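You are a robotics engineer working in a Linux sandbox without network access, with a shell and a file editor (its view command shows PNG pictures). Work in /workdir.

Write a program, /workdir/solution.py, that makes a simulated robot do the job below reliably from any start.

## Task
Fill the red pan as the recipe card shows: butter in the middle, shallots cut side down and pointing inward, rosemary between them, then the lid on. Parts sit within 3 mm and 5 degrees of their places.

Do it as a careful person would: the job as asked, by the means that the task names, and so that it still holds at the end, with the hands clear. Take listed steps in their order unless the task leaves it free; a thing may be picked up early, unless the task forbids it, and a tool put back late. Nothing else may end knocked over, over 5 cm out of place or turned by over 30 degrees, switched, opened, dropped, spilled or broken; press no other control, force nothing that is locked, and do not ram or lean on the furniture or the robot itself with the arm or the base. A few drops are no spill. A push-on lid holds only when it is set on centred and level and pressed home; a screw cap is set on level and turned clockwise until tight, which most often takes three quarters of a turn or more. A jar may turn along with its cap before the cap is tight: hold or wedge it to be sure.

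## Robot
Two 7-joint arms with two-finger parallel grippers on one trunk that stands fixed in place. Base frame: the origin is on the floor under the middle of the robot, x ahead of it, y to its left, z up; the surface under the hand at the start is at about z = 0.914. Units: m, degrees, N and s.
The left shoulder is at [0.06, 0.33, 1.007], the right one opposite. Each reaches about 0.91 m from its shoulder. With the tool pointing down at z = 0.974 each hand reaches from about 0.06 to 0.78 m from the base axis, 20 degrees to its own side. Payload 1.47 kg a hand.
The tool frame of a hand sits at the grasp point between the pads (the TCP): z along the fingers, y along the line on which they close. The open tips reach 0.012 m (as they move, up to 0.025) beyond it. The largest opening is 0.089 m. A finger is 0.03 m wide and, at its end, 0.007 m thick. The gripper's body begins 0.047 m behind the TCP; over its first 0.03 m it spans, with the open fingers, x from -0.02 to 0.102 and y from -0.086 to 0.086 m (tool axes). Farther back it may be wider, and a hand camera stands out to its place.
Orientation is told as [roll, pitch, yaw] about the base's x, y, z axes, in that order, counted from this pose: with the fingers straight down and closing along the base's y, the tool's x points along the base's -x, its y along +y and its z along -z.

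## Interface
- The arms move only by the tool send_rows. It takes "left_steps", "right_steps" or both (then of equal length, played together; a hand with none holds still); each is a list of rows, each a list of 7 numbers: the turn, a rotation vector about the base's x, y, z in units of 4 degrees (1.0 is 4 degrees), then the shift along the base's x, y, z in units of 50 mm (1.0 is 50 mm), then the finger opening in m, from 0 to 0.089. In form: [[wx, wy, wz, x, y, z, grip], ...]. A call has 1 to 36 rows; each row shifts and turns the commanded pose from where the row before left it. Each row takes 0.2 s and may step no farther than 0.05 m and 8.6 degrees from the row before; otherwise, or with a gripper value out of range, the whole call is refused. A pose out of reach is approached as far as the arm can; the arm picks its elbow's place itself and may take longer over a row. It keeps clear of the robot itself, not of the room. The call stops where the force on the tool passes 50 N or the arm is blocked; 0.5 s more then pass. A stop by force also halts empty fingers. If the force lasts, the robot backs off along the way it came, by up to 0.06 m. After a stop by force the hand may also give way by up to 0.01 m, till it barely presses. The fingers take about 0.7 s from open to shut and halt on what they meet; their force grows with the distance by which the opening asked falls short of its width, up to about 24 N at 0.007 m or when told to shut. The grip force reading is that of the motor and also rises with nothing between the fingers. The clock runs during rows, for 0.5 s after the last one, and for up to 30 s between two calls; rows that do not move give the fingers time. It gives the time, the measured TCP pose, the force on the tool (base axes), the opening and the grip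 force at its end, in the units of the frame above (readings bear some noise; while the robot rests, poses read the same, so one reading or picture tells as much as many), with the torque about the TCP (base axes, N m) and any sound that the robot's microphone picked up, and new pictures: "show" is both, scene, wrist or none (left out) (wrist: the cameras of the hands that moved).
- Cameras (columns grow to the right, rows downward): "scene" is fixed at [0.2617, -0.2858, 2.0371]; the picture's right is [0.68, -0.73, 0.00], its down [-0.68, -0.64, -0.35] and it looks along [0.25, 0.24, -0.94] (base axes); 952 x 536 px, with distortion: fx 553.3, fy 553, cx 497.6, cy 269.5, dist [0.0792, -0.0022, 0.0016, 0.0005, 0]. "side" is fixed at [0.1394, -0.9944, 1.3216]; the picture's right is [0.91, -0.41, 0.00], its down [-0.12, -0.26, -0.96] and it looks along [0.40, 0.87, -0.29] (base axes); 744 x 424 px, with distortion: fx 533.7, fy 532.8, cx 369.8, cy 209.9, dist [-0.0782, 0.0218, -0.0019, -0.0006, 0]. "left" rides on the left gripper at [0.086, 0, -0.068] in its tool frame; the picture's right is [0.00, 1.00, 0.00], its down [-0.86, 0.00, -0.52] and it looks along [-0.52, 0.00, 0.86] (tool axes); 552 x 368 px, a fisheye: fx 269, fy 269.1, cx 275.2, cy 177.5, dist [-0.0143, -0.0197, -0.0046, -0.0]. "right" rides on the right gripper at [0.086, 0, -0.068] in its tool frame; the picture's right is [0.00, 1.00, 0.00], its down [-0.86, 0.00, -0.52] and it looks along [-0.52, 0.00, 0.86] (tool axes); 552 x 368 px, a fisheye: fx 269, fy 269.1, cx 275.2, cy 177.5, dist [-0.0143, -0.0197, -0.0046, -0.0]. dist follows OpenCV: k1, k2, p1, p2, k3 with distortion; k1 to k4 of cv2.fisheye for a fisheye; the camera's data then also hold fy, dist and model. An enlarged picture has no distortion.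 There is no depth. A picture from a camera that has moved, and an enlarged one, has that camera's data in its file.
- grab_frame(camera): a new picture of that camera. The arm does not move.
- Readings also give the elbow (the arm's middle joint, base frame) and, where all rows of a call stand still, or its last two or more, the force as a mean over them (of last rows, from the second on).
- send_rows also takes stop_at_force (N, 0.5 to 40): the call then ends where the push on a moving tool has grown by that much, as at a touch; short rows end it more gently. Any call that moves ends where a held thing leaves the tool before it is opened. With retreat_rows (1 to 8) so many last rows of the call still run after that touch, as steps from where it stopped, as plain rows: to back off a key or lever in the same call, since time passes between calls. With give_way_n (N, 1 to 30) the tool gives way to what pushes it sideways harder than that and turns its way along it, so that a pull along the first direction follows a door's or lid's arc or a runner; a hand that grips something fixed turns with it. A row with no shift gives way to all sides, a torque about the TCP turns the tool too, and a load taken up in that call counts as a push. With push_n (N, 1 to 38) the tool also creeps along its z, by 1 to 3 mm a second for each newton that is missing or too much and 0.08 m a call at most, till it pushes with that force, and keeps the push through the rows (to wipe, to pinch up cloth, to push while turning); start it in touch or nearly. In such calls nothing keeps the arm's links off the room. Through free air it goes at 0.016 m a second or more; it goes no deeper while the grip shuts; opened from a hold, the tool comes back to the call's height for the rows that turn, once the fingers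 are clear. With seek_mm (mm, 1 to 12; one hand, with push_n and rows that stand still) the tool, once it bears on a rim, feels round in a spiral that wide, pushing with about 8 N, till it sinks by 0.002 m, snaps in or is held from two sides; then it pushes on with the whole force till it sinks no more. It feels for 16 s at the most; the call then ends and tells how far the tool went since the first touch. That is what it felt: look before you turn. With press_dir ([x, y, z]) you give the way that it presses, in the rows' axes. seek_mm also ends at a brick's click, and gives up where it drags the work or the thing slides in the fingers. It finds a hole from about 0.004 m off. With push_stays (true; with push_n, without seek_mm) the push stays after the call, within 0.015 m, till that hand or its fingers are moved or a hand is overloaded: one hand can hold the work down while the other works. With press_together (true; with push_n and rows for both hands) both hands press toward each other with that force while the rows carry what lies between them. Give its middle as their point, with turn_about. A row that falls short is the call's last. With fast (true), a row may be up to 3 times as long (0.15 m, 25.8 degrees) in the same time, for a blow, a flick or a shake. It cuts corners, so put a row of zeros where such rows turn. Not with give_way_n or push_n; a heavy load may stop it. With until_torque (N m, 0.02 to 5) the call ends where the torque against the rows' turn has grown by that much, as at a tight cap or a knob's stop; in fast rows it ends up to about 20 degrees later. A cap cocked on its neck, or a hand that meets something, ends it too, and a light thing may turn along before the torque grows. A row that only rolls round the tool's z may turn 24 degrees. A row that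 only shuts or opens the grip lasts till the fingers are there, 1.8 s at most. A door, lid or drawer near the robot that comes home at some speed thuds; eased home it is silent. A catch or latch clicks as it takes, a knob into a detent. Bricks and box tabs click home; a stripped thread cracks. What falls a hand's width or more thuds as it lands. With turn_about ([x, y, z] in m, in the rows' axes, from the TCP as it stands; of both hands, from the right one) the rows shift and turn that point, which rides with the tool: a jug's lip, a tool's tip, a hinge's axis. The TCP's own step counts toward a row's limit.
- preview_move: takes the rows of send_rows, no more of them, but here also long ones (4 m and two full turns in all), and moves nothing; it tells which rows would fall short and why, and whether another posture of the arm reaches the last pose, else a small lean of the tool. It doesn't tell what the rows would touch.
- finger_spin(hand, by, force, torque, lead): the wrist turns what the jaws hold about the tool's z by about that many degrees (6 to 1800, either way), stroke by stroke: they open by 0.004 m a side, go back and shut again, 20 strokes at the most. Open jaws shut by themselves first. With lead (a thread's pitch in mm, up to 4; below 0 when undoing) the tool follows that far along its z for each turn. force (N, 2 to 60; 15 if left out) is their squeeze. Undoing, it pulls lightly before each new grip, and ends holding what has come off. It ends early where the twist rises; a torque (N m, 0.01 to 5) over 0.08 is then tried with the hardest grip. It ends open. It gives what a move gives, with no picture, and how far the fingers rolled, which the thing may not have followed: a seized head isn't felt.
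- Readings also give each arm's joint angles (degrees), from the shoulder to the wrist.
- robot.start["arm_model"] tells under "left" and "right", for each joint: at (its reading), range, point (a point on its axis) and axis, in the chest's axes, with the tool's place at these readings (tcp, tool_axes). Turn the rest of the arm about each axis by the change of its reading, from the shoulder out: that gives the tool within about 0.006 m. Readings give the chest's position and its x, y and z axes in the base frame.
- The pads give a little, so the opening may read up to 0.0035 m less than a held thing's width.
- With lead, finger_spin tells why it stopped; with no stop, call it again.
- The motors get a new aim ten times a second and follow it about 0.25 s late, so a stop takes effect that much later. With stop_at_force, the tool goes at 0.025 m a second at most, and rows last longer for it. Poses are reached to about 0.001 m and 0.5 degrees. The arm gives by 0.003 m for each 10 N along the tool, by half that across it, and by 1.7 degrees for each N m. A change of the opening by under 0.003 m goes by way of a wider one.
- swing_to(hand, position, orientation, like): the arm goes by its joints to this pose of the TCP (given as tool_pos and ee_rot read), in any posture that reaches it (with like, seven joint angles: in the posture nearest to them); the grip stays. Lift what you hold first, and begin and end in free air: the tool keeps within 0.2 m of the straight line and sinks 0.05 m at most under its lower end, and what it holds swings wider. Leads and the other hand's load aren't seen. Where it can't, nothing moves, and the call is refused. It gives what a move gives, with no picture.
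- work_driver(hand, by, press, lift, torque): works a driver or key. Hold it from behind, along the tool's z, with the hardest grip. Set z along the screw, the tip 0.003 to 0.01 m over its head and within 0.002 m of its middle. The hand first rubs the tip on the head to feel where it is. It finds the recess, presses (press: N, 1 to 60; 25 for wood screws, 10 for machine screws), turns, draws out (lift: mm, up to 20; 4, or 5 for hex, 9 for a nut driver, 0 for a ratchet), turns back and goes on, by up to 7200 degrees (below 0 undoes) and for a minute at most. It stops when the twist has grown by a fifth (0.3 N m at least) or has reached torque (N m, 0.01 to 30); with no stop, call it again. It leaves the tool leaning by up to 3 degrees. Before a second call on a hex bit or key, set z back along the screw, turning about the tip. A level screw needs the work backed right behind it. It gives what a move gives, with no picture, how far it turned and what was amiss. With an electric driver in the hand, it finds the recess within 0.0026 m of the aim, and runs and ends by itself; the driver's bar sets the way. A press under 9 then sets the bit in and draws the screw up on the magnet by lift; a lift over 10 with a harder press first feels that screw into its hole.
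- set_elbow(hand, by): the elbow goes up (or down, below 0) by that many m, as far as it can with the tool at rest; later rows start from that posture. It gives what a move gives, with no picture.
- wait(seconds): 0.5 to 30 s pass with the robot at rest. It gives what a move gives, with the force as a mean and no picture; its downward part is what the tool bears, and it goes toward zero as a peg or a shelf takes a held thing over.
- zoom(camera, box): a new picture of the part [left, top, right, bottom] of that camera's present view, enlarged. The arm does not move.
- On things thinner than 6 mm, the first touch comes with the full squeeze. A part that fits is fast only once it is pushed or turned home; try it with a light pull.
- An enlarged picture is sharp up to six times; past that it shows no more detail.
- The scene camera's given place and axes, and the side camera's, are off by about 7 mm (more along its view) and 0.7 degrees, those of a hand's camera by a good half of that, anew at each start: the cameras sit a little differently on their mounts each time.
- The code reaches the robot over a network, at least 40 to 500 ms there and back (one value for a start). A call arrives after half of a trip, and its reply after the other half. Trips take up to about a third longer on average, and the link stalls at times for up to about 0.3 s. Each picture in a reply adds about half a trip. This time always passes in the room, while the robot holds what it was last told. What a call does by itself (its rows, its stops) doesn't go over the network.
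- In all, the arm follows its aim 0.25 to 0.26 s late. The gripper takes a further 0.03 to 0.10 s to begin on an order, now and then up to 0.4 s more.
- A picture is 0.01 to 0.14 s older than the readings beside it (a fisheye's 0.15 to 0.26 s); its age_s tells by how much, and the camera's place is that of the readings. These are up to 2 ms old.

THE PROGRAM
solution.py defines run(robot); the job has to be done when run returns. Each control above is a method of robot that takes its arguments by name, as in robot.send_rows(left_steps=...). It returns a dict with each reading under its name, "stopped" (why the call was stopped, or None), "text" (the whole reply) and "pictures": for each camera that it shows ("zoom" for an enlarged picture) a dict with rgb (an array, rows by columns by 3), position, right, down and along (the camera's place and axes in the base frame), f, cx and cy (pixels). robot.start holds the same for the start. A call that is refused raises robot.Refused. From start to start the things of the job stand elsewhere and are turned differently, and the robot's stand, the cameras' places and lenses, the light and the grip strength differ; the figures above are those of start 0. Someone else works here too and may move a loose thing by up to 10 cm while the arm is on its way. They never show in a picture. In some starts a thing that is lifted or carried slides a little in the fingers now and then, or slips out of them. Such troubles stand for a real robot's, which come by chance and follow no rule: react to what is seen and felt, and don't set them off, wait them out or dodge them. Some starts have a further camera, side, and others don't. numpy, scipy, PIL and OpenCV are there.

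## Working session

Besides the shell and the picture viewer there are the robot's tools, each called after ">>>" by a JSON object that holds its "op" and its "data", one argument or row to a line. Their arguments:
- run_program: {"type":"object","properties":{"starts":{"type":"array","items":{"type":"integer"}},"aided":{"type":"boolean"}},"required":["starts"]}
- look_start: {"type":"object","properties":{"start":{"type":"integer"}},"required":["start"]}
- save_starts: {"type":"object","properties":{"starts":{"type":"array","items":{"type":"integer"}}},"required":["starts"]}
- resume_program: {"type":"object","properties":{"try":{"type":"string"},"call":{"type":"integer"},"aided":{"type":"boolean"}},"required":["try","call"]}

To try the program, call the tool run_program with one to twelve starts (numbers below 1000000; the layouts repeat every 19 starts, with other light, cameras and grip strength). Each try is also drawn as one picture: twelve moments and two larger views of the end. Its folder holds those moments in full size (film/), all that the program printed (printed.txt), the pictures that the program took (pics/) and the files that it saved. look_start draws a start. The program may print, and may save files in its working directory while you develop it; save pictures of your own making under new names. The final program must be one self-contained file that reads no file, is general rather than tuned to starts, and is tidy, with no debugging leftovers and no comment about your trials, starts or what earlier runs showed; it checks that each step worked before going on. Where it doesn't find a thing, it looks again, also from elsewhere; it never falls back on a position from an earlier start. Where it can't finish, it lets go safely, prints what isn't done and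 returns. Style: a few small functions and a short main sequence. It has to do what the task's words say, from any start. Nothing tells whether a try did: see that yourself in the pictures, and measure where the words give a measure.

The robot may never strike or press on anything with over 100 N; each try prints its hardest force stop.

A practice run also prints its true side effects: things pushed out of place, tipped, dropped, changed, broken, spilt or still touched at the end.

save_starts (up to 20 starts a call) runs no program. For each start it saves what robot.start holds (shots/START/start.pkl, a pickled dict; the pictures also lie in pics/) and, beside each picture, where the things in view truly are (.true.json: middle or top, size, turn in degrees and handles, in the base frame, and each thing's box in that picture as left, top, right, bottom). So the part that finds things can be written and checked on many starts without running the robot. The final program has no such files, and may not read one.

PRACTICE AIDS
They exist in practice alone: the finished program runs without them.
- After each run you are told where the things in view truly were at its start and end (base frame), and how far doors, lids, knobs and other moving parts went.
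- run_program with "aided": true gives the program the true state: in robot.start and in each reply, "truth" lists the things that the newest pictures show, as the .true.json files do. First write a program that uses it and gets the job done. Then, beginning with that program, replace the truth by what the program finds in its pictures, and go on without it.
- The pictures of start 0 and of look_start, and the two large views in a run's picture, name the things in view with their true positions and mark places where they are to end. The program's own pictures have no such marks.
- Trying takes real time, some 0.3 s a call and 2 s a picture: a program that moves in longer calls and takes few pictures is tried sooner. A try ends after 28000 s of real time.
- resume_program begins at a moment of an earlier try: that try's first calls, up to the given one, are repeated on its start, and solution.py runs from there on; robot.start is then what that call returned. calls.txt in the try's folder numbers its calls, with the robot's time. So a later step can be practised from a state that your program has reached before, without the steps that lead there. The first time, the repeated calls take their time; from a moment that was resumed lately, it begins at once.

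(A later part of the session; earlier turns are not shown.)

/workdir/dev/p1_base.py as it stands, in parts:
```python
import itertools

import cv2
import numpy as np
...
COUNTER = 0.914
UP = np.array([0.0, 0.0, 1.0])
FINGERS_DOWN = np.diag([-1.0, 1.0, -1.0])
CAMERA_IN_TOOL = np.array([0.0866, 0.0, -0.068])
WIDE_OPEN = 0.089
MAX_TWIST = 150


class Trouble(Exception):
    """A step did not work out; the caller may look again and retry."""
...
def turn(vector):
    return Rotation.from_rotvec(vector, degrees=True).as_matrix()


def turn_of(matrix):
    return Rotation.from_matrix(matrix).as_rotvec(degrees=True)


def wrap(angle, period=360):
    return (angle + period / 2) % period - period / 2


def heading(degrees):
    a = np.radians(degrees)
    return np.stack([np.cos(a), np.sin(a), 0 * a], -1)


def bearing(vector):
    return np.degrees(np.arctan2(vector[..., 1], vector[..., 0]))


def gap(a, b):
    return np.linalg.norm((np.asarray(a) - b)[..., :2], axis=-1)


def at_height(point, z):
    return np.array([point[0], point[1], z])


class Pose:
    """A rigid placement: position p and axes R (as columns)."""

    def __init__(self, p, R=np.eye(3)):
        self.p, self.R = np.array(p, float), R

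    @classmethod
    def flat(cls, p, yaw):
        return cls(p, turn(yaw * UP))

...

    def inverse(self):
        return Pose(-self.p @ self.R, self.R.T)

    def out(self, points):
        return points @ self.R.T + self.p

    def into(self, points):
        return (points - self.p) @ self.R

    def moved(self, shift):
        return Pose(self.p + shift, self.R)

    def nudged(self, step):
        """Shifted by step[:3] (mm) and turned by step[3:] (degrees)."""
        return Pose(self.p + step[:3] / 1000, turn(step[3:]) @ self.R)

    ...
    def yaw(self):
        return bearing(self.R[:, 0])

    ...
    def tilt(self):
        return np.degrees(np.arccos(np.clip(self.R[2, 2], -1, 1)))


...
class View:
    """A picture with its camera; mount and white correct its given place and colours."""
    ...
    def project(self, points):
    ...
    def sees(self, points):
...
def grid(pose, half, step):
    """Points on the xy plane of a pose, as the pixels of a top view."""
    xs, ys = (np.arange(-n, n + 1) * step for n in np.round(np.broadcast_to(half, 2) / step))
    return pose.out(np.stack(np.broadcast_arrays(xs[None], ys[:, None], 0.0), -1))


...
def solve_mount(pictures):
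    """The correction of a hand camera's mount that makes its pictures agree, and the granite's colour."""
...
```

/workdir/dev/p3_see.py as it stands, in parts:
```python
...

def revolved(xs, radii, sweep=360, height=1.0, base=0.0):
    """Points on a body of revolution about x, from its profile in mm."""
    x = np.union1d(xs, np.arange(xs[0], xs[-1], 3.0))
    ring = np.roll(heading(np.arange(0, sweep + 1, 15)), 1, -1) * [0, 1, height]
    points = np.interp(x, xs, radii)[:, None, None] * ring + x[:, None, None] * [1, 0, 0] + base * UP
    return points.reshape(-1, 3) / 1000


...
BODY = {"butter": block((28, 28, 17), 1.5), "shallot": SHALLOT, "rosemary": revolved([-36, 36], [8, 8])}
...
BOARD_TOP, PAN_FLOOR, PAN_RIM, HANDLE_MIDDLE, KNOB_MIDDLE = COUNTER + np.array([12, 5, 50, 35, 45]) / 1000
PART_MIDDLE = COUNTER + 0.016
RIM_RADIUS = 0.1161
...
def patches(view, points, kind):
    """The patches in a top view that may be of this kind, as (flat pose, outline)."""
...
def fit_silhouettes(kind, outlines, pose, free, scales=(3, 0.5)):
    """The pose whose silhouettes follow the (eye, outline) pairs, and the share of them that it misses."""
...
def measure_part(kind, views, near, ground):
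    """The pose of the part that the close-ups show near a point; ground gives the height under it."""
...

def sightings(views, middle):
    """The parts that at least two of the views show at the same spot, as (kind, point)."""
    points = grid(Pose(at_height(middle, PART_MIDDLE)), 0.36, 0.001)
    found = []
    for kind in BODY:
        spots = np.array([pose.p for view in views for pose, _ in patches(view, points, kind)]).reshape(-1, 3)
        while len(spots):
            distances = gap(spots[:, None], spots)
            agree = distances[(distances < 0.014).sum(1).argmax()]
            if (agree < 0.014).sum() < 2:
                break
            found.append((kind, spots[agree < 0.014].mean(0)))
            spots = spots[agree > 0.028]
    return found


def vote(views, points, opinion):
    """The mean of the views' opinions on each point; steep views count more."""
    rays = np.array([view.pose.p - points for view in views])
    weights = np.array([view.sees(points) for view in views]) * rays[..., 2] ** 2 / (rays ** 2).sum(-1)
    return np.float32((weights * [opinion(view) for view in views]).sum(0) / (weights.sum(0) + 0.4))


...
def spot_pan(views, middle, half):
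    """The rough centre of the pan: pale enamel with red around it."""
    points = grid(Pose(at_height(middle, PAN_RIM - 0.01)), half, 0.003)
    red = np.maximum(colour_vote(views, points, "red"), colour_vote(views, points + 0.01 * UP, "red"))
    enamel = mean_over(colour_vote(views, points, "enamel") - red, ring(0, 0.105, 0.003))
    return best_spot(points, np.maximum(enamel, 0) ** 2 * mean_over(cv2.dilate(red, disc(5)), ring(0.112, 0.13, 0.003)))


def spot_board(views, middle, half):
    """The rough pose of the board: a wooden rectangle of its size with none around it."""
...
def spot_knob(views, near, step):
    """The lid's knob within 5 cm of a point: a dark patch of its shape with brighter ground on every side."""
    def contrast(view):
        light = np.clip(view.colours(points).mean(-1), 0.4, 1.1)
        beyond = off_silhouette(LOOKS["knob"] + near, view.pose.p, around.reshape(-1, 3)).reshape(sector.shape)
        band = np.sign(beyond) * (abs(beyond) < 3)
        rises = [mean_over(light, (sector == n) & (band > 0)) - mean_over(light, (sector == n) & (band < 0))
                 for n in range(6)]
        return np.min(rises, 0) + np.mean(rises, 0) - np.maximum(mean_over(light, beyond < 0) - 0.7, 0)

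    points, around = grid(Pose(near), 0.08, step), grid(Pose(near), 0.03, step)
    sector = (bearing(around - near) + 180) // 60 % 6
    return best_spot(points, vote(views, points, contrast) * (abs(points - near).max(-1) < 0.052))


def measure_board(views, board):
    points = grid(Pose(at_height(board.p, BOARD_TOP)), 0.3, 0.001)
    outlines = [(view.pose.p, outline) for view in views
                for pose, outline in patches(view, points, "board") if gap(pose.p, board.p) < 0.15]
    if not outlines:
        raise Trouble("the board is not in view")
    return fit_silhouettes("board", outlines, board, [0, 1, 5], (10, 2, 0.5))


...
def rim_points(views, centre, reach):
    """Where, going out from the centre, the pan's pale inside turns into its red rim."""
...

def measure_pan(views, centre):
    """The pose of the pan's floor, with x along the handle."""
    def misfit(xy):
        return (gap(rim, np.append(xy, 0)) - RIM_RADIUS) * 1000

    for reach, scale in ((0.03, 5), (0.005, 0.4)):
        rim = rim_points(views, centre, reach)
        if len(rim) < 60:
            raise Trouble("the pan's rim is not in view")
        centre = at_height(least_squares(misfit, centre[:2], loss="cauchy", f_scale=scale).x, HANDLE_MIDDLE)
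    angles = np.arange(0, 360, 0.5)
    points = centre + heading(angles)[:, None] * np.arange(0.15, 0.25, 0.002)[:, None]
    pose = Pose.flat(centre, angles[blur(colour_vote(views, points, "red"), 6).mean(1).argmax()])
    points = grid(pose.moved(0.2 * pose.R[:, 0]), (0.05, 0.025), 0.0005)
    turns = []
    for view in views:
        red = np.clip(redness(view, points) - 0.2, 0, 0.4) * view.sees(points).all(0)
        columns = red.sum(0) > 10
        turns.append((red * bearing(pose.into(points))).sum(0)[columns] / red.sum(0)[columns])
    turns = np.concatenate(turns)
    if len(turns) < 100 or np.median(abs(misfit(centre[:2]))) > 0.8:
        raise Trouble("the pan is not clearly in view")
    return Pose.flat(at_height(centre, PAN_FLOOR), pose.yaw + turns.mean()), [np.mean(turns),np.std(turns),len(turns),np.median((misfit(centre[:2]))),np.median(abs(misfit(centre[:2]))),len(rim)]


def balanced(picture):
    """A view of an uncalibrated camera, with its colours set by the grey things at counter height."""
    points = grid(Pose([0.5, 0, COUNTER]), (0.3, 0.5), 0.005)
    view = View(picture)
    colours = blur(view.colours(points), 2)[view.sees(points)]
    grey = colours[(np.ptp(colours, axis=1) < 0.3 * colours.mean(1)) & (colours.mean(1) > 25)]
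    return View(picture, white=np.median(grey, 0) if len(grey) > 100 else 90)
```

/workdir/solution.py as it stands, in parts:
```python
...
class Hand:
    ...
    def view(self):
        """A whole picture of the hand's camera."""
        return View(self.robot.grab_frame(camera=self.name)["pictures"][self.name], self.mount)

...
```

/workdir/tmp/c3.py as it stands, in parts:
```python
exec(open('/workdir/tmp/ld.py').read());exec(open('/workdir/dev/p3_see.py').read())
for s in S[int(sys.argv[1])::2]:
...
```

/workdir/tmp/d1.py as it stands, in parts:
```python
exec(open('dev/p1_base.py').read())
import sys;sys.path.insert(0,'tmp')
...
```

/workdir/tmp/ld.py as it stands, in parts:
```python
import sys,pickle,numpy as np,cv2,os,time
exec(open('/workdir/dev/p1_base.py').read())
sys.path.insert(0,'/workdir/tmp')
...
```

```bash
cd /workdir; python3 - <<'E'
import re
s=open('dev/p1_base.py').read()
s=s.replace('''import itertools

import cv2''','''"""Fills the pan as the recipe card shows and puts its lid on."""
import functools
import itertools

import cv2''')
s=s.replace('''WIDE_OPEN = 0.089
MAX_TWIST = 150
''','''WIDE_OPEN = 0.089
MAX_TWIST = 150
TRAVEL_HEIGHT = COUNTER + 0.11
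''')
s=s.replace('''    """A rigid placement: position p and axes R (as columns)."""''','''    """A rigid placement, or an array of them: position p and axes R (as columns)."""''')
s=s.replace('''    def inverse(self):
        return Pose(-self.p @ self.R, self.R.T)
''','''    def __getitem__(self, index):
        return Pose(self.p[index], self.R[index])
''')
s=s.replace('''    def nudged(self, step):''','''    def backed(self, distance):
        return self.moved(-distance * self.R[:, 2])

    def nudged(self, step):''')
s=s.replace("bearing(self.R[:, 0])","bearing(self.R[..., 0])").replace("np.clip(self.R[2, 2], -1, 1)","np.clip(self.R[..., 2, 2], -1, 1)")
open('dev/p1_base.py','w').write(s)

s=open('dev/p3_see.py').read()
i=s.index(", [np.mean(turns),np.std(turns)");j=s.index("\n",i)
s=s[:i]+s[j:]
s=s.replace('''def revolved(xs, radii, sweep=360, height=1.0, base=0.0):
    """Points on a body of revolution about x, from its profile in mm."""
    x = np.union1d(xs, np.arange(xs[0], xs[-1], 3.0))
    ring = np.roll(heading(np.arange(0, sweep + 1, 15)), 1, -1) * [0, 1, height]''','''def revolved(xs, radii, sweep=360, height=1.0, base=0.0):
    """Points on a body of revolution about x, from its profile in mm."""
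    x = np.union1d(xs, np.arange(xs[0], xs[-1], 3.0))
    ring = np.roll(heading(np.arange(0, sweep + 1, 7.5 if sweep < 360 else 15)), 1, -1) * [0, 1, height]''')
open('dev/p3_see.py','w').write(s)
E
cat > dev/p2_hand.py <<'E'


# -------------------------------------------------------------------- arms

def tip_length(opening):
    """How far the fingertips reach beyond the TCP at this opening."""
    return np.sqrt(0.055 ** 2 - (opening / 2 - 0.009) ** 2) - 0.0295


class Hand:
    """One arm with its gripper and camera."""

    def __init__(self, robot, name):
        self.robot, self.name = robot, name
        self.side = 1 if name == "left" else -1
        self.shoulder = np.add(robot.start["chest position"], robot.start["arm_model"][name]["point"][1])
        self.mount, self.white, self.opening = Pose([0, 0, 0]), None, WIDE_OPEN
        self.read(robot.start)

    def read(self, reply):
        self.reply = reply
        axes = Rotation.from_euler("xyz", self.reading("ee_rot"), degrees=True).as_matrix()
        self.pose = Pose(self.reading("tool_pos"), axes @ FINGERS_DOWN)

    def reading(self, key):
        return np.array(self.reply[f"{self.name}_{key}"])

    def compose(self, p, twist, lean=0 * UP):
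        """The tool at p, twisted from 'camera away from the shoulder', then leaned."""
        yaw = bearing(p - self.shoulder) + 180 + twist
        return Pose(p, turn(lean) @ turn(yaw * UP) @ FINGERS_DOWN)

    def twist(self, pose):
        x, z = pose.R[..., 0], pose.R[..., 2]
        return wrap(bearing(x + z * x[..., 2:] / (1.000001 - z[..., 2:])) - bearing(pose.p - self.shoulder))

    def decompose(self, pose):
        axis = np.cross(-UP, pose.R[:, 2])
        return np.r_[pose.p, self.twist(pose), axis / (np.linalg.norm(axis) + 1e-12) * (180 - pose.tilt)]

    def leaning(self, p, lean, twist=0):
        """The tool at p with its fingers pointing away from the shoulder by this angle."""
        return self.compose(p, twist, lean * np.cross(heading(bearing(p - self.shoulder)), UP))

    def spare_reach(self, pose):
        """How far the elbow is from straight at this pose."""
        along = pose.R[..., 2]
        back = self.shoulder - (pose.p - 0.2467 * along)
        height = (back * along).sum(-1)
        return 0.638 - np.hypot(height, np.sqrt((back ** 2).sum(-1) - height ** 2) - 0.076)

    def within_reach(self, pose):
        """The pose, drawn toward the shoulder as far as need be."""
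        inward = -heading(bearing(pose.p - self.shoulder))
        while self.spare_reach(pose) < 0 and gap(pose.p, self.shoulder) > 0.2:
            pose = pose.moved(0.004 * inward)
        return pose

    def strain(self, pose):
        """How awkward it is to work at a pose; infinite where the arm cannot."""
        twist, lean = abs(self.twist(pose)), 180 - pose.tilt
        able = (self.spare_reach(pose.moved(0.025 * UP)) > 0) & (twist < MAX_TWIST) & (lean < 62)
        return np.where(able, 0.2 * lean + 0.03 * twist + 0.3 * np.maximum(twist - 125, 0), np.inf)

    def rows_through(self, poses, steps, swing=7.5):
        """Rows of at most these shifts and this turn that keep the wrist within its range."""
        here, last, rows = self.decompose(self.pose), self.pose, []
        joint = self.side * self.reading("joint angles")[6]
        here[3] = joint + wrap(here[3] - joint)
        for pose, step in zip(poses, np.broadcast_to(steps, len(poses))):
            there = self.decompose(pose)
            for count in itertools.count(int(np.linalg.norm(pose.p - last.p) / step) + 1):
                path = [self.compose(s[:3], s[3], s[4:]) for s in np.linspace(here, there, count + 1)[1:]]
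                more = np.array([np.r_[turn_of(b.R @ a.R.T) / 4, (b.p - a.p) / 0.05, self.opening]
                                 for a, b in zip([last] + path, path)])
                if np.linalg.norm(more[:, :3], axis=1).max() * 4 < swing and abs(there - here)[3] / count < 90:
                    break
            here, last, rows = there, pose, rows + more.tolist()
        return rows

    def can_follow(self, poses):
        rows = self.rows_through(poses, 0.3, 40)[:36]
        return "fall short" not in self.robot.preview_move(**{f"{self.name}_steps": rows})["text"]

    def send(self, rows, **options):
        """Play the rows; gives the reason if they were stopped."""
        for first in range(0, len(rows), 36):
            self.read(self.robot.send_rows(**{f"{self.name}_steps": rows[first:first + 36]}, **options))
            if self.reply["stopped"]:
                return self.reply["stopped"]

    def still(self, count):
        return [[0.0] * 6 + [float(self.opening)]] * count

    def move(self, *poses, step=0.04, rest=0):
        """Go through the poses, then stand still for so many rows."""
        stopped = self.send(self.rows_through(poses, step) + self.still(rest))
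        if stopped:
            raise Trouble(stopped)
        if np.linalg.norm(self.pose.p - poses[-1].p) > 0.01:
            raise Trouble(f"the {self.name} hand fell short of its pose")

    def settle(self, pose):
        """Take up a pose close by exactly."""
        for _ in range(3):
            if np.linalg.norm(self.pose.p - pose.p) < 4e-4 and np.linalg.norm(turn_of(pose.R @ self.pose.R.T)) < 0.4:
                return
            self.move(pose, step=0.004, rest=1)

    def feel(self, pose, step, force=3):
        """Go slowly to the pose or to a touch; gives how far from the pose the hand is left."""
        self.send(self.rows_through([pose], step) + self.still(1), stop_at_force=force)
        return np.linalg.norm(self.pose.p - pose.p)

    def grip(self, opening, rest=2):
        self.opening = float(np.clip(opening, 0, WIDE_OPEN))
        self.send(self.still(1 + rest))

    def holding(self):
        return self.reading("grip_force") > 3 and self.reading("width") > 0.008

    def raised(self, pose, z):
        return self.within_reach(pose.moved(max(z - pose.p[2], 0) * UP))

    def travel(self, pose, rest=0):
        """Go to a pose over the things, rising first if the hand is down among them."""
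        if self.pose.p[2] < TRAVEL_HEIGHT - 0.03:
            self.move(self.raised(self.pose.moved(0.02 * UP), 0), self.raised(self.pose, TRAVEL_HEIGHT), step=0.02)
        self.move(pose, rest=rest)

    def park(self):
        spot = self.shoulder + [0.27, 0.13 * self.side, 0.17]
        if np.linalg.norm(self.pose.p - spot) > 0.02:
            self.travel(self.compose(spot, -self.side * 30))
            self.read(self.robot.set_elbow(hand=self.name, by=0.2))

    def picture(self, reply, key):
        self.read(reply)
        return dict(reply["pictures"][key], position=self.pose.out(CAMERA_IN_TOOL))

    def picture_from(self, pose):
        self.opening = WIDE_OPEN
        self.travel(self.within_reach(pose), rest=5)
        return self.picture(self.robot.grab_frame(camera=self.name), self.name)

    def sweep(self, middle):
        """Views of the counter around a point from five poses; the first sweep calibrates the camera."""
        stations = ((135, 0, 0.06, 0.246), (45, 0, -0.06, 0.196), (0, -0.1, 0, 0.246),
                    (-45, 0, 0.06, 0.196), (-135, 0, -0.06, 0.246))
        pictures = [self.picture_from(self.compose(at_height(middle, COUNTER) + shift, -self.side * twist))
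                    for twist, *shift in stations]
        if self.white is None:
            self.mount, self.white = solve_mount(pictures)
        return [View(picture, self.mount, self.white) for picture in pictures]

    def viewpoint(self, point, sideways, twist):
        """The most upright pose in reach that has the point in front of the camera."""
        for lean in range(0, 46, 5):
            axes = self.leaning(point, lean, twist).R
            pose = Pose(point - axes @ [0.03, sideways, 0.10], axes)
            if self.spare_reach(pose) > 0:
                break
        return pose

    def look(self, point, twist=0):
        """Whole and enlarged views of a point from two sides."""
        wholes, close_ups = [], []
        for sideways in (-0.05, 0.05):
            whole = View(self.picture_from(self.viewpoint(point, sideways, twist)), self.mount, self.white)
            half = whole.focal[0] * 0.06 / np.linalg.norm(point - whole.pose.p)
            middle = np.clip(whole.project(point), half, np.array(whole.rgb.shape[1::-1]) - half)
            zoomed = self.robot.zoom(camera=self.name, box=[int(v) for v in np.r_[middle - half, middle + half]])
            wholes.append(whole)
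            close_ups.append(View(self.picture(zoomed, "zoom"), self.mount, self.white))
        return wholes, close_ups
E
cat > dev/p4_plan.py <<'E'


# ---------------------------------------------------------------- planning

SPINS = {"butter": {0: 0, 90: 0}, "shallot": {0: 0, 15: 6, -15: 6, 30: 16, -30: 16, 45: 30, -45: 30},
         "rosemary": {0: 0, 15: 12, -15: 12, 30: 24, -30: 24, 90: 25}}
WAIST = {"butter": np.zeros(3), "shallot": np.array([-0.006, 0, -0.003]), "rosemary": np.zeros(3)}
NEAT = 24


class Part:
    """A part as last seen; slot is set once it is known to lie in its place."""

    def __init__(self, kind, pose):
        self.kind, self.pose, self.slot = kind, pose, None
        self.measured = self.staged = False

    def points(self):
        return self.pose.out(BODY[self.kind])


def resting(kind, point, yaw):
    """The pose of a part that lies flat on this point."""
    return Pose.flat(point - BODY[kind][:, 2].min() * UP, yaw)


def ground_height(points, pan, board):
    """The height of the counter, the board or the pan under each point."""
    local = pan.into(points)
    radius = gap(local, 0)
    handle = (abs(local[..., 0] - 0.19) < 0.076) & (abs(local[..., 1]) < 0.014)
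    on_board = (abs(board.into(points)[..., :2]) < [0.115, 0.14]).all(-1)
    return np.select([radius < 0.121, handle, on_board],
                     [np.interp(radius, [0.106, 0.115], [PAN_FLOOR, PAN_RIM]), PAN_RIM, BOARD_TOP], COUNTER)


def relief(ground, parts, middle):
    """A function that gives the height of what stands under points near the middle, with a small margin."""
    points = grid(Pose(middle), 0.2, 0.001)
    heights = np.float32(ground(points))
    for part in parts:
        body = part.points()
        cells = np.int32(np.round((body - points[0, 0])[:, :2] * 1000))
        np.maximum(heights, cv2.fillConvexPoly(0 * heights, cv2.convexHull(cells), body[:, 2].max()), out=heights)
    heights = cv2.dilate(heights, np.ones((3, 3)))

    def under(where):
        x, y = np.clip(np.round((where - points[0, 0])[:, :2] * 1000), 0, len(heights) - 1).astype(int).T
        return heights[y, x]
    return under


@functools.lru_cache(None)
def gripper_points(width, room):
    """Points (tool frame) on what the gripper sweeps as it shuts on this width from so much room a side."""
    fingers = [(x, side * (width / 2 + share * (room + 0.007 + 0.47 * back)), tip_length(width) - back)
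               for x in np.linspace(-0.015, 0.015, 7) for side in (-1, 1) for share in (0, 0.5, 1)
               for back in (0, 0.004, 0.009, 0.015, 0.022, 0.03, 0.045, 0.06)]
    body = itertools.product(np.linspace(-0.02, 0.102, 13), np.linspace(-0.086, 0.086, 17), [-0.047])
    wrist = itertools.product((-0.05, 0.102), np.linspace(-0.06, 0.06, 9), (-0.08, -0.11, -0.15))
    return np.array([*fingers, *body, *wrist])


def pad_losses(body, offset, tips):
    """The middle and width of a body between the fingers, and by what share the pads miss its widest point."""
    between = body[abs(body[:, 0] - offset) < 0.015]
    low, high = between[:, 1].min(), between[:, 1].max()
    touched = (abs(body[:, 0] - offset) < 0.0135) & (body[:, 2] < tips[:, None] - 0.0035)
    reach = np.array([np.where(touched, side * body[:, 1], -1).max(1) for side in (-1, 1)])
    full = np.array([-body[:, 1].min(), body[:, 1].max()])
    return (low + high) / 2, round(high - low, 3), (2 * (full[:, None] - reach) / full.sum()).max(0)


@functools.lru_cache(None)
def grasps(kind):
    """The ways to hold a part: tool poses in its frame, with their widths, finger room and costs."""
    found, base = [], BODY[kind][:, 2].min()
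    lifts = np.array([0.0015, 0.003, 0.005, 0.0075, 0.011])
    pitches = (0, 10, -10, 20, -20, 30, -30, 45, -45, 60, -60)
    for (spin, penalty), flip, pitch, roll in itertools.product(SPINS[kind].items(), (0, 180), pitches,
                                                                (0, 8, -8, 16, -16)):
        axes = turn((spin + flip) * UP) @ turn([0, pitch, 0]) @ turn([roll, 0, 0]) @ FINGERS_DOWN
        body, up = BODY[kind] @ axes, axes[2]
        for offset in (0, 0.006, -0.006, 0.012, -0.012, 0.019, -0.019):
            x, half = WAIST[kind] @ axes[:, 0] + offset, np.ptp(body[:, 1]) / 2
            lowest = up[0] * x - abs(up[0]) * 0.015 + up[1] * (body[:, 1].max() - half) - abs(up[1]) * (half + 0.012)
            tips = (base + lifts - lowest) / up[2]
            y, width, losses = pad_losses(body, x, tips)
            cost = penalty + 0.5 * abs(pitch) + 1.6 * abs(roll) + 1000 * abs(offset) + 120 * losses + 1200 * lifts
            found += [(axes @ [x, y, tips[n] - tip_length(width)], axes, width, room, cost[n] + extra)
                      for n in np.flatnonzero(losses < 0.17) for room, extra in ((0.006, 0), (0.003, 8))]
    positions, axes, *others = map(np.array, zip(*found))
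    return Pose(positions, axes), *others


class Move:
    """How one hand takes a part from the tool pose pick to the tool pose place."""

    def __init__(self, hand, pick, place, width, room, level):
        self.hand, self.pick, self.place, self.width, self.room = hand, pick, place, width, room
        self.over_pick, self.over_place = hand.raised(pick, level), hand.raised(place, level)


def plan_move(cell, hand, part, goals, limit=np.inf):
    """The best way for a hand to lay a part on one of the (pose, cost) goals, or None."""
    def clear(pose, under, n):
        points = pose[n].out(gripper_points(widths[n], rooms[n]))
        return (points[:, 2] - under(points)).min() > 0.0008

    tools, widths, rooms, costs = grasps(part.kind)
    others, goal = [other for other in cell.parts if other is not part], goals[0][0]
    at_pick, at_place = (relief(cell.ground, others, point) for point in (part.pose.p, goal.p))
    if (at_place(goal.out(BODY[part.kind])) > cell.ground(goal.p) + 0.002).any():
        return None
    picks = [part.pose @ tools] + [part.pose @ Pose([0, 0, 0], turn([180, 0, 0])) @ tools] * (part.kind == "butter")
    places = [goal @ tools for goal, _ in goals]
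    totals = np.where(costs < limit, costs, np.inf) + np.array(
        [[hand.strain(pick) + cell.penalty(pick)] for pick in picks]) + np.array(
        [hand.strain(place) + cost for place, (_, cost) in zip(places, goals)])
    free_pick = functools.lru_cache(None)(lambda i, n: clear(picks[i], at_pick, n))
    refused = []
    for i, j, n in zip(*np.unravel_index(np.argsort(totals, None)[:np.isfinite(totals).sum()], totals.shape)):
        if free_pick(i, n) and clear(places[j], at_place, n) and (i, j, *tools.R[n, 0]) not in refused:
            pick, place = picks[i][n], places[j][n]
            move = Move(hand, pick, place, widths[n], rooms[n], cell.carrying_level(pick, place))
            if hand.can_follow([hand.raised(pick, TRAVEL_HEIGHT), pick, move.over_pick, move.over_place, place]):
                return move
            refused.append((i, j, *tools.R[n, 0]))
            if len(refused) > 20:
                break
    return None
E
```

```text
(no output)
```

```bash
cd /workdir; python3 - <<'E'
s=open('dev/p2_hand.py').read()
i=s.index("    def feel(self");j=s.index("    def grip(self")
s=s[:i]+'''    def feel(self, pose, step, force=3):
        """Go slowly toward the pose; true if a touch ended the move."""
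        return self.send(self.rows_through([pose], step) + self.still(1), stop_at_force=force)

    def distance(self, pose):
        return np.linalg.norm(self.pose.p - pose.p)

'''+s[j:]
s=s.replace("if np.linalg.norm(self.pose.p - poses[-1].p) > 0.01:","if self.distance(poses[-1]) > 0.01:")
s=s.replace("if np.linalg.norm(self.pose.p - pose.p) < 4e-4 and np","if self.distance(pose) < 0.0004 and np")
i=s.index("    def travel(self");j=s.index("    def picture(self")
s=s[:i]+'''    def let_go(self, opening, level=TRAVEL_HEIGHT):
        """Open the fingers, draw them back and rise."""
        self.grip(opening, rest=1)
        back = self.within_reach(self.pose.backed(0.025))
        self.move(back, self.raised(back, level), step=(0.008, 0.02))

    def park(self):
        rest = self.compose(self.shoulder + [0.27, 0.13 * self.side, 0.17], -self.side * 30)
        if self.distance(rest) > 0.02:
            self.move(rest)
            self.read(self.robot.set_elbow(hand=self.name, by=0.2))

'''+s[j:]
s=s.replace("self.travel(self.within_reach(pose), rest=5)","self.move(self.raised(pose, TRAVEL_HEIGHT - 0.01), rest=5)")
open('dev/p2_hand.py','w').write(s)

s=open('dev/p3_see.py').read()
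i=s.index("def sightings(");j=s.index("def vote(")
s=s[:i]+'''def sightings(views, middle, kind):
    """Where at least two of the views show a part of this kind, as rough poses, the surest first."""
    points = grid(Pose(at_height(middle, PART_MIDDLE)), 0.5, 0.001)
    poses = [pose for view in views for pose, _ in patches(view, points, kind)]
    while poses:
        spots = np.array([pose.p for pose in poses])
        distances = gap(spots[:, None], spots)
        best = (distances < 0.014).sum(1).argmax()
        if (distances[best] < 0.014).sum() < 2:
            return
        yield Pose(spots[distances[best] < 0.014].mean(0), poses[best].R)
        poses = list(itertools.compress(poses, distances[best] > 0.028))


'''+s[j:]
s=s.replace('''    points, around = grid(Pose(near), 0.08, step), grid(Pose(near), 0.03, step)
    sector = (bearing(around - near) + 180) // 60 % 6
''','''    points, around = grid(Pose(near), 0.08, step), grid(Pose(near), 0.03, step)
    sector = (bearing(around - near) + 180) // 60 % 6
    views = [view for view in views if view.sees(points[::10, ::10]).any()]
    if not views:
        return near, 0
''')
open('dev/p3_see.py','w').write(s)

s=open('dev/p4_plan.py').read()
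i=s.index("class Part:");j=s.index("def resting(")
s=s[:i]+s[j:]
i=s.index("def ground_height(");j=s.index("def relief(")
s=s[:i]+s[j:]
s=s.replace("body = part.points()","body = part.pose.out(BODY[part.kind])")
s=s.replace('''    """How one hand takes a part from the tool pose pick to the tool pose place."""

    def __init__(self, hand, pick, place, width, room, level):
        self.hand, self.pick, self.place, self.width, self.room = hand, pick, place, width, room
        self.over_pick''','''    """How one hand takes a part from the tool pose pick to the tool pose place, where it lies at goal."""

    def __init__(self, hand, pick, place, goal, width, room):
        self.hand, self.pick, self.place, self.goal = hand, pick, place, goal
        self.width, self.opening = width, min(width + 2 * room, WIDE_OPEN)
        slight = np.linalg.norm(place.p - pick.p) < 0.01 and np.linalg.norm(turn_of(place.R @ pick.R.T)) < 15
        level = place.p[2] + 0.006 if slight else PAN_RIM + 0.052
        self.over_pick''')
s=s.replace("Move(hand, pick, place, widths[n], rooms[n], cell.carrying_level(pick, place))","Move(hand, pick, place, goals[j][0], widths[n], rooms[n])")
s+='''

def staging_goals(cell, part, goal):
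    """Poses on a free spot of the board, in reach of both hands, from which a part can go on to the goal."""
    spots = grid(Pose(at_height(cell.board.p, BOARD_TOP), cell.board.R), (0.075, 0.1), 0.005).reshape(-1, 3)
    margins = [hand.spare_reach(Pose(spots + 0.055 * UP, FINGERS_DOWN)) for hand in cell.hands]
    margins += [gap(spots, other.pose.p) - 0.075 for other in cell.parts if other is not part]
    spot = spots[(np.minimum(np.min(margins, 0), 0.02) - 0.02 * gap(spots, cell.board.p)).argmax()]
    yaw = goal.yaw + bearing(spot - cell.cook.shoulder) - bearing(goal.p - cell.cook.shoulder)
    return [(resting(part.kind, spot, yaw + change), 0.05 * abs(change)) for change in range(-135, 136, 45)]
'''
open('dev/p4_plan.py','w').write(s)
E
cat > dev/p5_job.py <<'E'


# ------------------------------------------------------ what is known so far

class Slot:
    """A place on the recipe card: angles count from the handle, about the middle of the pan's floor."""

    def __init__(self, kind, radius, angle, facing):
        self.kind, self.pose = kind, resting(kind, radius * heading(angle), angle + facing)


SEVENTH = 360 / 7
RECIPE = [Slot("butter", 0, 0, 0),
          *(Slot("shallot", 0.0664, n * SEVENTH, 180) for n in (3, -3, 1, -1, 0)),
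          *(Slot("rosemary", 0.0637, n * SEVENTH, 0) for n in (2, -2))]
PERIOD = {"butter": 90, "shallot": 360, "rosemary": 360}


class Part:
    """A part as last seen; slot is set once it has been seen to lie in its place."""

    def __init__(self, kind, pose):
        self.kind, self.pose, self.slot, self.staged = kind, pose, None, False


class Cell:
    """The two hands and what they have seen of the counter."""

    def __init__(self, robot):
        self.robot, self.hands = robot, [Hand(robot, "left"), Hand(robot, "right")]
        self.pan = self.board = self.cook = self.helper = None
        self.parts, self.doubts, self.failed_picks, self.surveys, self.fresh = [], [], [], 0, False

    def use(self, hand):
        """The hand, with the other one out of its way."""
        self.hands[hand is self.hands[0]].park()
        return hand

    def ground(self, points):
        """The height of the counter, the board or the pan under each point."""
        local = self.pan.into(points)
        radius = gap(local, 0)
        handle = (abs(local[..., 0] - 0.19) < 0.076) & (abs(local[..., 1]) < 0.014)
        on_board = (abs(self.board.into(points)[..., :2]) < [0.115, 0.14]).all(-1)
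        return np.select([radius < 0.121, handle, on_board],
                         [np.interp(radius, [0.106, 0.115], [PAN_FLOOR, PAN_RIM]), PAN_RIM, BOARD_TOP], COUNTER)

    def penalty(self, picks):
        """An extra cost for tool poses like those that have failed."""
        return sum(25 * ((gap(picks.p, failed.p) < 0.01) & (abs(picks.R[..., 1] @ failed.R[:, 1]) > 0.98))
                   for failed in self.failed_picks)

    def loose_near(self, point, radius, but):
        near = [part for part in self.parts if part is not but and not part.slot and gap(part.pose.p, point) < radius]
        return sorted(near, key=lambda part: gap(part.pose.p, point))

    def part_for(self, slot):
        """The part that is in the slot, or else the handiest one of its kind."""
        def remoteness(part):
            return gap(part.pose.p, goal) + 0.15 * sum(gap(part.pose.p, doubt) < 0.03 for doubt in self.doubts)

        goal = self.pan.out(slot.pose.p)
        parts = [part for part in self.parts if part.kind == slot.kind and part.slot in (None, slot)]
        if not parts:
            raise Trouble(f"no free {slot.kind} is in view")
        return min(parts, key=lambda part: (part.slot is None, remoteness(part)))


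def overview(cell):
    """Find the pan and the board roughly, and give the work in the pan to the hand nearer to it."""
    for hand in cell.hands:
        hand.park()
    pictures = [cell.robot.grab_frame(camera=name)["pictures"][name] for name in cell.robot.start["pictures"]]
    views = [balanced(picture) for picture in pictures + list(cell.robot.start["pictures"].values())]
    cell.pan = Pose(spot_pan(views, [0.55, 0], (0.4, 0.6))[0])
    cell.board = spot_board(views, [0.55, 0], (0.4, 0.6))[0]
    cell.cook, cell.helper = sorted(cell.hands, key=lambda hand: gap(hand.shoulder, cell.pan.p)
                                    - gap(hand.shoulder, cell.board.p))


def survey(cell):
    """Look over the counter with both hands: measure the board and the pan, and find the loose parts."""
    if cell.pan is None:
        overview(cell)
    shift = 0.07 * heading(140.0 * cell.surveys) * (cell.surveys > 0)
    cell.surveys += 1
    over_board = cell.use(cell.helper).sweep(cell.board.p + shift)
    cell.board = measure_board(over_board, spot_board(over_board, cell.board.p, 0.35)[0])
    over_pan = cell.use(cell.cook).sweep(cell.pan.p)
    cell.pan = measure_pan(over_pan, spot_pan(over_pan, cell.pan.p, 0.3)[0])
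    cell.parts = [part for part in cell.parts if part.slot]
    for part in cell.parts:
        part.pose = cell.pan @ part.slot.pose
    for kind in BODY:
        placed = [part for part in cell.parts if part.kind == kind]
        loose = [pose for pose in sightings(over_board + over_pan, (cell.board.p + cell.pan.p) / 2, kind)
                 if all(gap(pose.p, part.pose.p) > 0.025 for part in placed)]
        cell.parts += [Part(kind, pose) for pose in loose[:sum(slot.kind == kind for slot in RECIPE) - len(placed)]]
    cell.fresh = True


def inspect(cell, part):
    """Measure a part and its loose neighbours from close by."""
    near = part.pose.p
    upright_there = Pose(near + 0.04 * UP, FINGERS_DOWN)
    hand = max(cell.hands, key=lambda hand: min(hand.spare_reach(upright_there), 0) + 0.001 * (hand is cell.cook))
    doubts = sum(gap(near, doubt) < 0.03 for doubt in cell.doubts)
    wholes, close_ups = cell.use(hand).look(near, (0, 45, -45)[doubts % 3])
    if gap(near, cell.pan.p) < RIM_RADIUS and gap(measure_rim(wholes, cell.pan.p), cell.pan.p) > 0.0015:
        raise Trouble("the pan has moved")
    pose = measure_part(part.kind, close_ups, near, cell.ground)
    if gap(pose.p, near) > 0.03:
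        raise Trouble(f"the {part.kind} is not where it was")
    part.pose = pose
    for other in cell.loose_near(pose.p, 0.08, part):
        with contextlib.suppress(Trouble):
            pose = measure_part(other.kind, wholes, other.pose.p, cell.ground)
            other.pose = pose if gap(pose.p, other.pose.p) < 0.02 else other.pose


# ---------------------------------------------------------------- handling

def take(hand, pick, width, opening):
    """Put the open fingers round a thing and squeeze it."""
    hover = pick.backed(0.03)
    hand.opening = opening
    hand.move(hand.raised(hover, max(TRAVEL_HEIGHT, hover.p[2] + 0.03)))
    if not hand.feel(hover, 0.005):
        hand.settle(hover)
        if not (hand.feel(pick.backed(0.004), 0.0025) or hand.feel(pick, 0.001)):
            hand.settle(pick)
        elif hand.distance(pick) < 0.003:
            hand.move(hand.pose.backed(0.001))
    if hand.distance(pick) > 0.004:
        raise Trouble("the fingers met something on their way down")
    for less in (0.005, 0.009, 0.013):
        hand.grip(width - less)
        if hand.reading("grip_force") > 7:
            break
    if not hand.holding():
        raise Trouble("the fingers shut on nothing")


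def set_down(hand, pose):
    """Lower what the hand holds until it touches down at about this tool pose."""
    for height, step in ((0.025, 0.005), (0.006, 0.0025)):
        if hand.pose.p[2] > pose.p[2] + height + 0.002 and hand.feel(pose.moved(height * UP), step):
            break
    else:
        hand.settle(pose.moved(0.006 * UP))
        hand.feel(pose.moved(-0.006 * UP), 0.001, force=2)
    if hand.distance(pose) > 0.014:
        raise Trouble("something is in the way" if hand.holding() else "it slipped from the fingers")


def carry(cell, part, move):
    """Make a planned move; if it goes wrong with the part in the hand, put the part back."""
    hand = cell.use(move.hand)
    try:
        take(hand, move.pick, move.width, move.opening)
        lifted = Pose(at_height(move.pick.p, min(move.pick.p[2] + 0.025, move.over_pick.p[2])), move.pick.R)
        hand.move(lifted, move.over_pick, move.over_place, step=(0.008, 0.02, 0.03))
        if not hand.holding():
            raise Trouble(f"the {part.kind} slipped from the fingers")
        set_down(hand, move.place)
        part.pose = move.goal
    except Trouble:
        cell.failed_picks.append(move.pick)
        if hand.holding():
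            hand.move(hand.raised(hand.pose, move.over_pick.p[2]), move.over_pick, step=0.02)
            set_down(hand, move.pick)
        raise
    finally:
        hand.let_go(move.opening)


def set_aside(cell, part, goal):
    """Lay a part flat on a free spot of the board; false if neither hand can get hold of it."""
    goals = staging_goals(cell, part, goal)
    for hand in sorted(cell.hands, key=lambda hand: gap(hand.shoulder, part.pose.p)):
        move = plan_move(cell, hand, part, goals)
        if move:
            carry(cell, part, move)
            part.staged = True
            return True
    return False


def advance(cell, part, goal):
    """Make one move that brings a part to its goal or makes that possible."""
    in_the_way = cell.loose_near(goal.p, 0.06, part)
    if not in_the_way:
        goals = [(Pose.flat(goal.p, goal.yaw + spin), 0) for spin in range(0, 360, PERIOD[part.kind])]
        move = part.pose.tilt < 1 and plan_move(cell, cell.cook, part, goals, np.inf if part.staged else NEAT)
        if move:
            return carry(cell, part, move)
        if set_aside(cell, part, goal):
            return
        in_the_way = cell.loose_near(part.pose.p, 0.08, part)
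    for other in in_the_way:
        inspect(cell, other)
        if set_aside(cell, other, goal):
            return
    raise Trouble(f"there is no way to move the {part.kind}")


def misplacement(part, goal):
    """How far a part is from its goal, as a share of the 3 mm and 5 degrees allowed."""
    angle = np.hypot(wrap(part.pose.yaw - goal.yaw, PERIOD[part.kind]), part.pose.tilt)
    return max(np.linalg.norm(part.pose.p - goal.p) / 0.003, angle / 5)


def fill(cell, slot, share):
    """Work until a part is seen in the slot within this share of what is allowed; true if it was there already."""
    part = None
    for attempt in range(14):
        try:
            if not cell.fresh:
                survey(cell)
            part, goal = part or cell.part_for(slot), cell.pan @ slot.pose
            part.slot = None
            inspect(cell, part)
            if misplacement(part, goal) < min(share + 0.07 * max(attempt - 2, 0), 0.8):
                part.slot = slot
                return attempt == 0
            advance(cell, part, goal)
        except Trouble as trouble:
            print(f"{slot.kind}: {trouble}; looking again")
            cell.doubts += [part.pose.p] if part else []
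            part, cell.fresh = None, False
    raise Trouble(f"the {slot.kind} could not be put in its place")


# --------------------------------------------------------------------- lid

LID_RADIUS, KNOB_WIDTH, LID_RISE = 0.121, 0.034, 0.043


def measure_knob(hand, near):
    knob, score = spot_knob(hand.look(near)[1], near, 0.0005)
    if score < 0.2:
        raise Trouble("the lid's knob is not where it was expected")
    return knob


def find_knob(cell, attempt):
    """The middle of the knob of the lid that lies on the counter."""
    hand = cell.use(cell.cook)
    views = hand.sweep(cell.pan.out(np.array([0.2 * (attempt % 2), 0, 0])))
    tiles = grid(Pose(at_height(cell.pan.p, KNOB_MIDDLE)), 0.4, 0.1).reshape(-1, 3)
    point, score = max((spot_knob(views, tile, 0.001) for tile in tiles if 0.19 < gap(tile, cell.pan.p) < 0.45),
                       key=lambda found: found[1])
    if score < 0.14:
        raise Trouble("the lid is not in view")
    return measure_knob(hand, point)


def clear_of_pan(cell, knob):
    """The nearest place of the knob from where the lid can rise past the pan and its handle."""
    for _ in range(5):
        along = np.clip(cell.pan.into(knob)[0], 0, 0.255)
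        for point, reach in ((cell.pan.p, 0.128), (cell.pan.p + along * cell.pan.R[:, 0], 0.02)):
            knob = knob + max(LID_RADIUS + reach - gap(knob, point), 0) * heading(bearing(knob - point))
    return knob


def lid_path(cell, hand, knob):
    """The tool's poses that take the lid by its knob from where it lies to the pan."""
    seat = at_height(cell.pan.p, KNOB_MIDDLE + LID_RISE)
    free = clear_of_pan(cell, knob) + 0.004 * UP
    high = PAN_RIM + KNOB_MIDDLE - COUNTER + 0.012
    points = [knob, knob + 0.004 * UP, free, at_height(free, high), at_height(seat, high), seat]
    for lean in range(0, 66, 5):
        path = [hand.leaning(point, lean).backed(tip_length(KNOB_WIDTH) - 0.012) for point in points]
        if all(hand.spare_reach(pose) > 0.002 for pose in path[:3] + path[4:]):
            return [hand.within_reach(pose) for pose in path]
    raise Trouble("the lid is out of reach")


def move_lid(cell, knob):
    hand = cell.cook
    pick, lifted, free, high, over, seat = lid_path(cell, hand, knob)
    try:
        take(hand, pick, KNOB_WIDTH, KNOB_WIDTH + 0.02)
        hand.grip(KNOB_WIDTH - 0.015)
        hand.move(lifted, free, high, over, step=(0.002, 0.005, 0.012, 0.015), rest=2)
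        set_down(hand, seat)
    finally:
        hand.let_go(KNOB_WIDTH + 0.02, seat.p[2] + 0.06)


def put_lid_on(cell):
    for attempt in range(5):
        try:
            move_lid(cell, find_knob(cell, attempt))
            seat = at_height(cell.pan.p, KNOB_MIDDLE + LID_RISE)
            if gap(measure_knob(cell.cook, seat), seat) < 0.003:
                return
        except Trouble as trouble:
            print(f"lid: {trouble}; looking again")
    raise Trouble("the lid could not be put on")


# --------------------------------------------------------------------- job

def run(robot):
    cell = Cell(robot)
    try:
        for slot in RECIPE:
            fill(cell, slot, 0.5)
        for _ in range(3):
            if all([fill(cell, slot, 0.7) for slot in RECIPE]):
                break
        put_lid_on(cell)
        print("Done: the pan is filled and its lid is on.")
    except (Trouble, robot.Refused) as trouble:
        missing = [slot.kind for slot in RECIPE if all(part.slot is not slot for part in cell.parts)]
        print(f"Stopped: {trouble}. Not in place: {', '.join(missing + ['lid'])}.")
    for hand in cell.hands:
        with contextlib.suppress(Trouble, robot.Refused):
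            hand.park()
E
python3 - <<'E'
s=open('/workdir/dev/p1_base.py').read()
s=s.replace("import functools\n","import contextlib\nimport functools\n")
open('/workdir/dev/p1_base.py','w').write(s)
s=open('/workdir/dev/p3_see.py').read()
s=s.replace('''    return fit_silhouettes("board", outlines, board, [0, 1, 5], (10, 2, 0.5))''','''    return fit_silhouettes("board", outlines, board, [0, 1, 5], (10, 2, 0.5))[0]''')
i=s.index("def measure_pan(");j=s.index("    angles = np.arange(0, 360, 0.5)")
s=s[:i]+'''def measure_rim(views, centre):
    """The centre of the pan's rim."""
    def misfit(xy):
        return (gap(rim, np.append(xy, 0)) - RIM_RADIUS) * 1000

    for reach, scale in ((0.03, 5), (0.005, 0.4)):
        rim = rim_points(views, centre, reach)
        if len(rim) < 60:
            raise Trouble("the pan's rim is not in view")
        centre = at_height(least_squares(misfit, centre[:2], loss="cauchy", f_scale=scale).x, PAN_RIM)
    if np.median(abs(misfit(centre[:2]))) > 0.8:
        raise Trouble("the pan's rim is not clearly in view")
    return centre


def measure_pan(views, centre):
    """The pose of the pan's floor, with x along the handle."""
    centre = at_height(measure_rim(views, centre), HANDLE_MIDDLE)
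'''+s[j:]
s=s.replace('''    if len(turns) < 100 or np.median(abs(misfit(centre[:2]))) > 0.8:
        raise Trouble("the pan is not clearly in view")''','''    if len(turns) < 100:
        raise Trouble("the pan's handle is not in view")''')
open('/workdir/dev/p3_see.py','w').write(s)
E
cat > dev/build.sh <<'E'
#!/bin/bash
cd /workdir
cat dev/p1_base.py dev/p2_hand.py dev/p3_see.py dev/p4_plan.py dev/p5_job.py > dev/all.py
if [ "$1" = final ]; then cp dev/all.py solution.py; else cat dev/all.py dev/dbg.py $2 > solution.py; fi
E
chmod +x dev/build.sh; touch dev/dbg.py; dev/build.sh; wc -l dev/all.py
cat > tmp/e1.py <<'E'
exec(open('/workdir/dev/all.py').read())
import time
for k in BODY:
    t=time.time();tools,w,r,c=grasps(k);print(k,len(BODY[k]),len(c),'%.1fs'%(time.time()-t),(c<NEAT).sum())
    for n in np.argsort(c)[:4]:
        pts=tools[n].out(gripper_points(w[n],r[n]))
        print('  ',np.round(tools.p[n]*1000,1),np.round(tools.R[n,:,2],2),w[n],r[n],round(c[n],1),'lift',round((pts[:,2].min()-BODY[k][:,2].min())*1000,1))
E
OMP_NUM_THREADS=1 python3 tmp/e1.py
```

```text
1134 dev/all.py
butter 386 4792 0.5s 552
   [ 0.   0.  18.3] [ 0.  0. -1.] 0.028 0.006 1.8 lift 1.5
   [ 0.   0.  18.3] [ 0.  0. -1.] 0.028 0.006 1.8 lift 1.5
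   [ 0.   0.  18.3] [ 0.  0. -1.] 0.028 0.006 1.8 lift 1.5
   [ 0.   0.  18.3] [ 0.  0. -1.] 0.028 0.006 1.8 lift 1.5
shallot 750 1504 1.8s 58
   [-6.  0. 17.] [ 0.  0. -1.] 0.033 0.006 10.9 lift 1.5
   [-6.  0. 17.] [ 0.  0. -1.] 0.033 0.006 10.9 lift 1.5
   [-6.   0.  18.5] [ 0.  0. -1.] 0.033 0.006 12.7 lift 3.0
   [-6.   0.  18.5] [ 0.  0. -1.] 0.033 0.006 12.7 lift 3.0
rosemary 625 2340 1.5s 216
   [ 0.  0. 19.] [ 0.  0. -1.] 0.016 0.006 1.8 lift 1.5
   [ 0.  0. 19.] [ 0.  0. -1.] 0.016 0.006 1.8 lift 1.5
   [ 0.   0.  20.5] [ 0.  0. -1.] 0.016 0.006 3.6 lift 3.0
   [ 0.   0.  20.5] [ 0.  0. -1.] 0.016 0.006 3.6 lift 3.0
```

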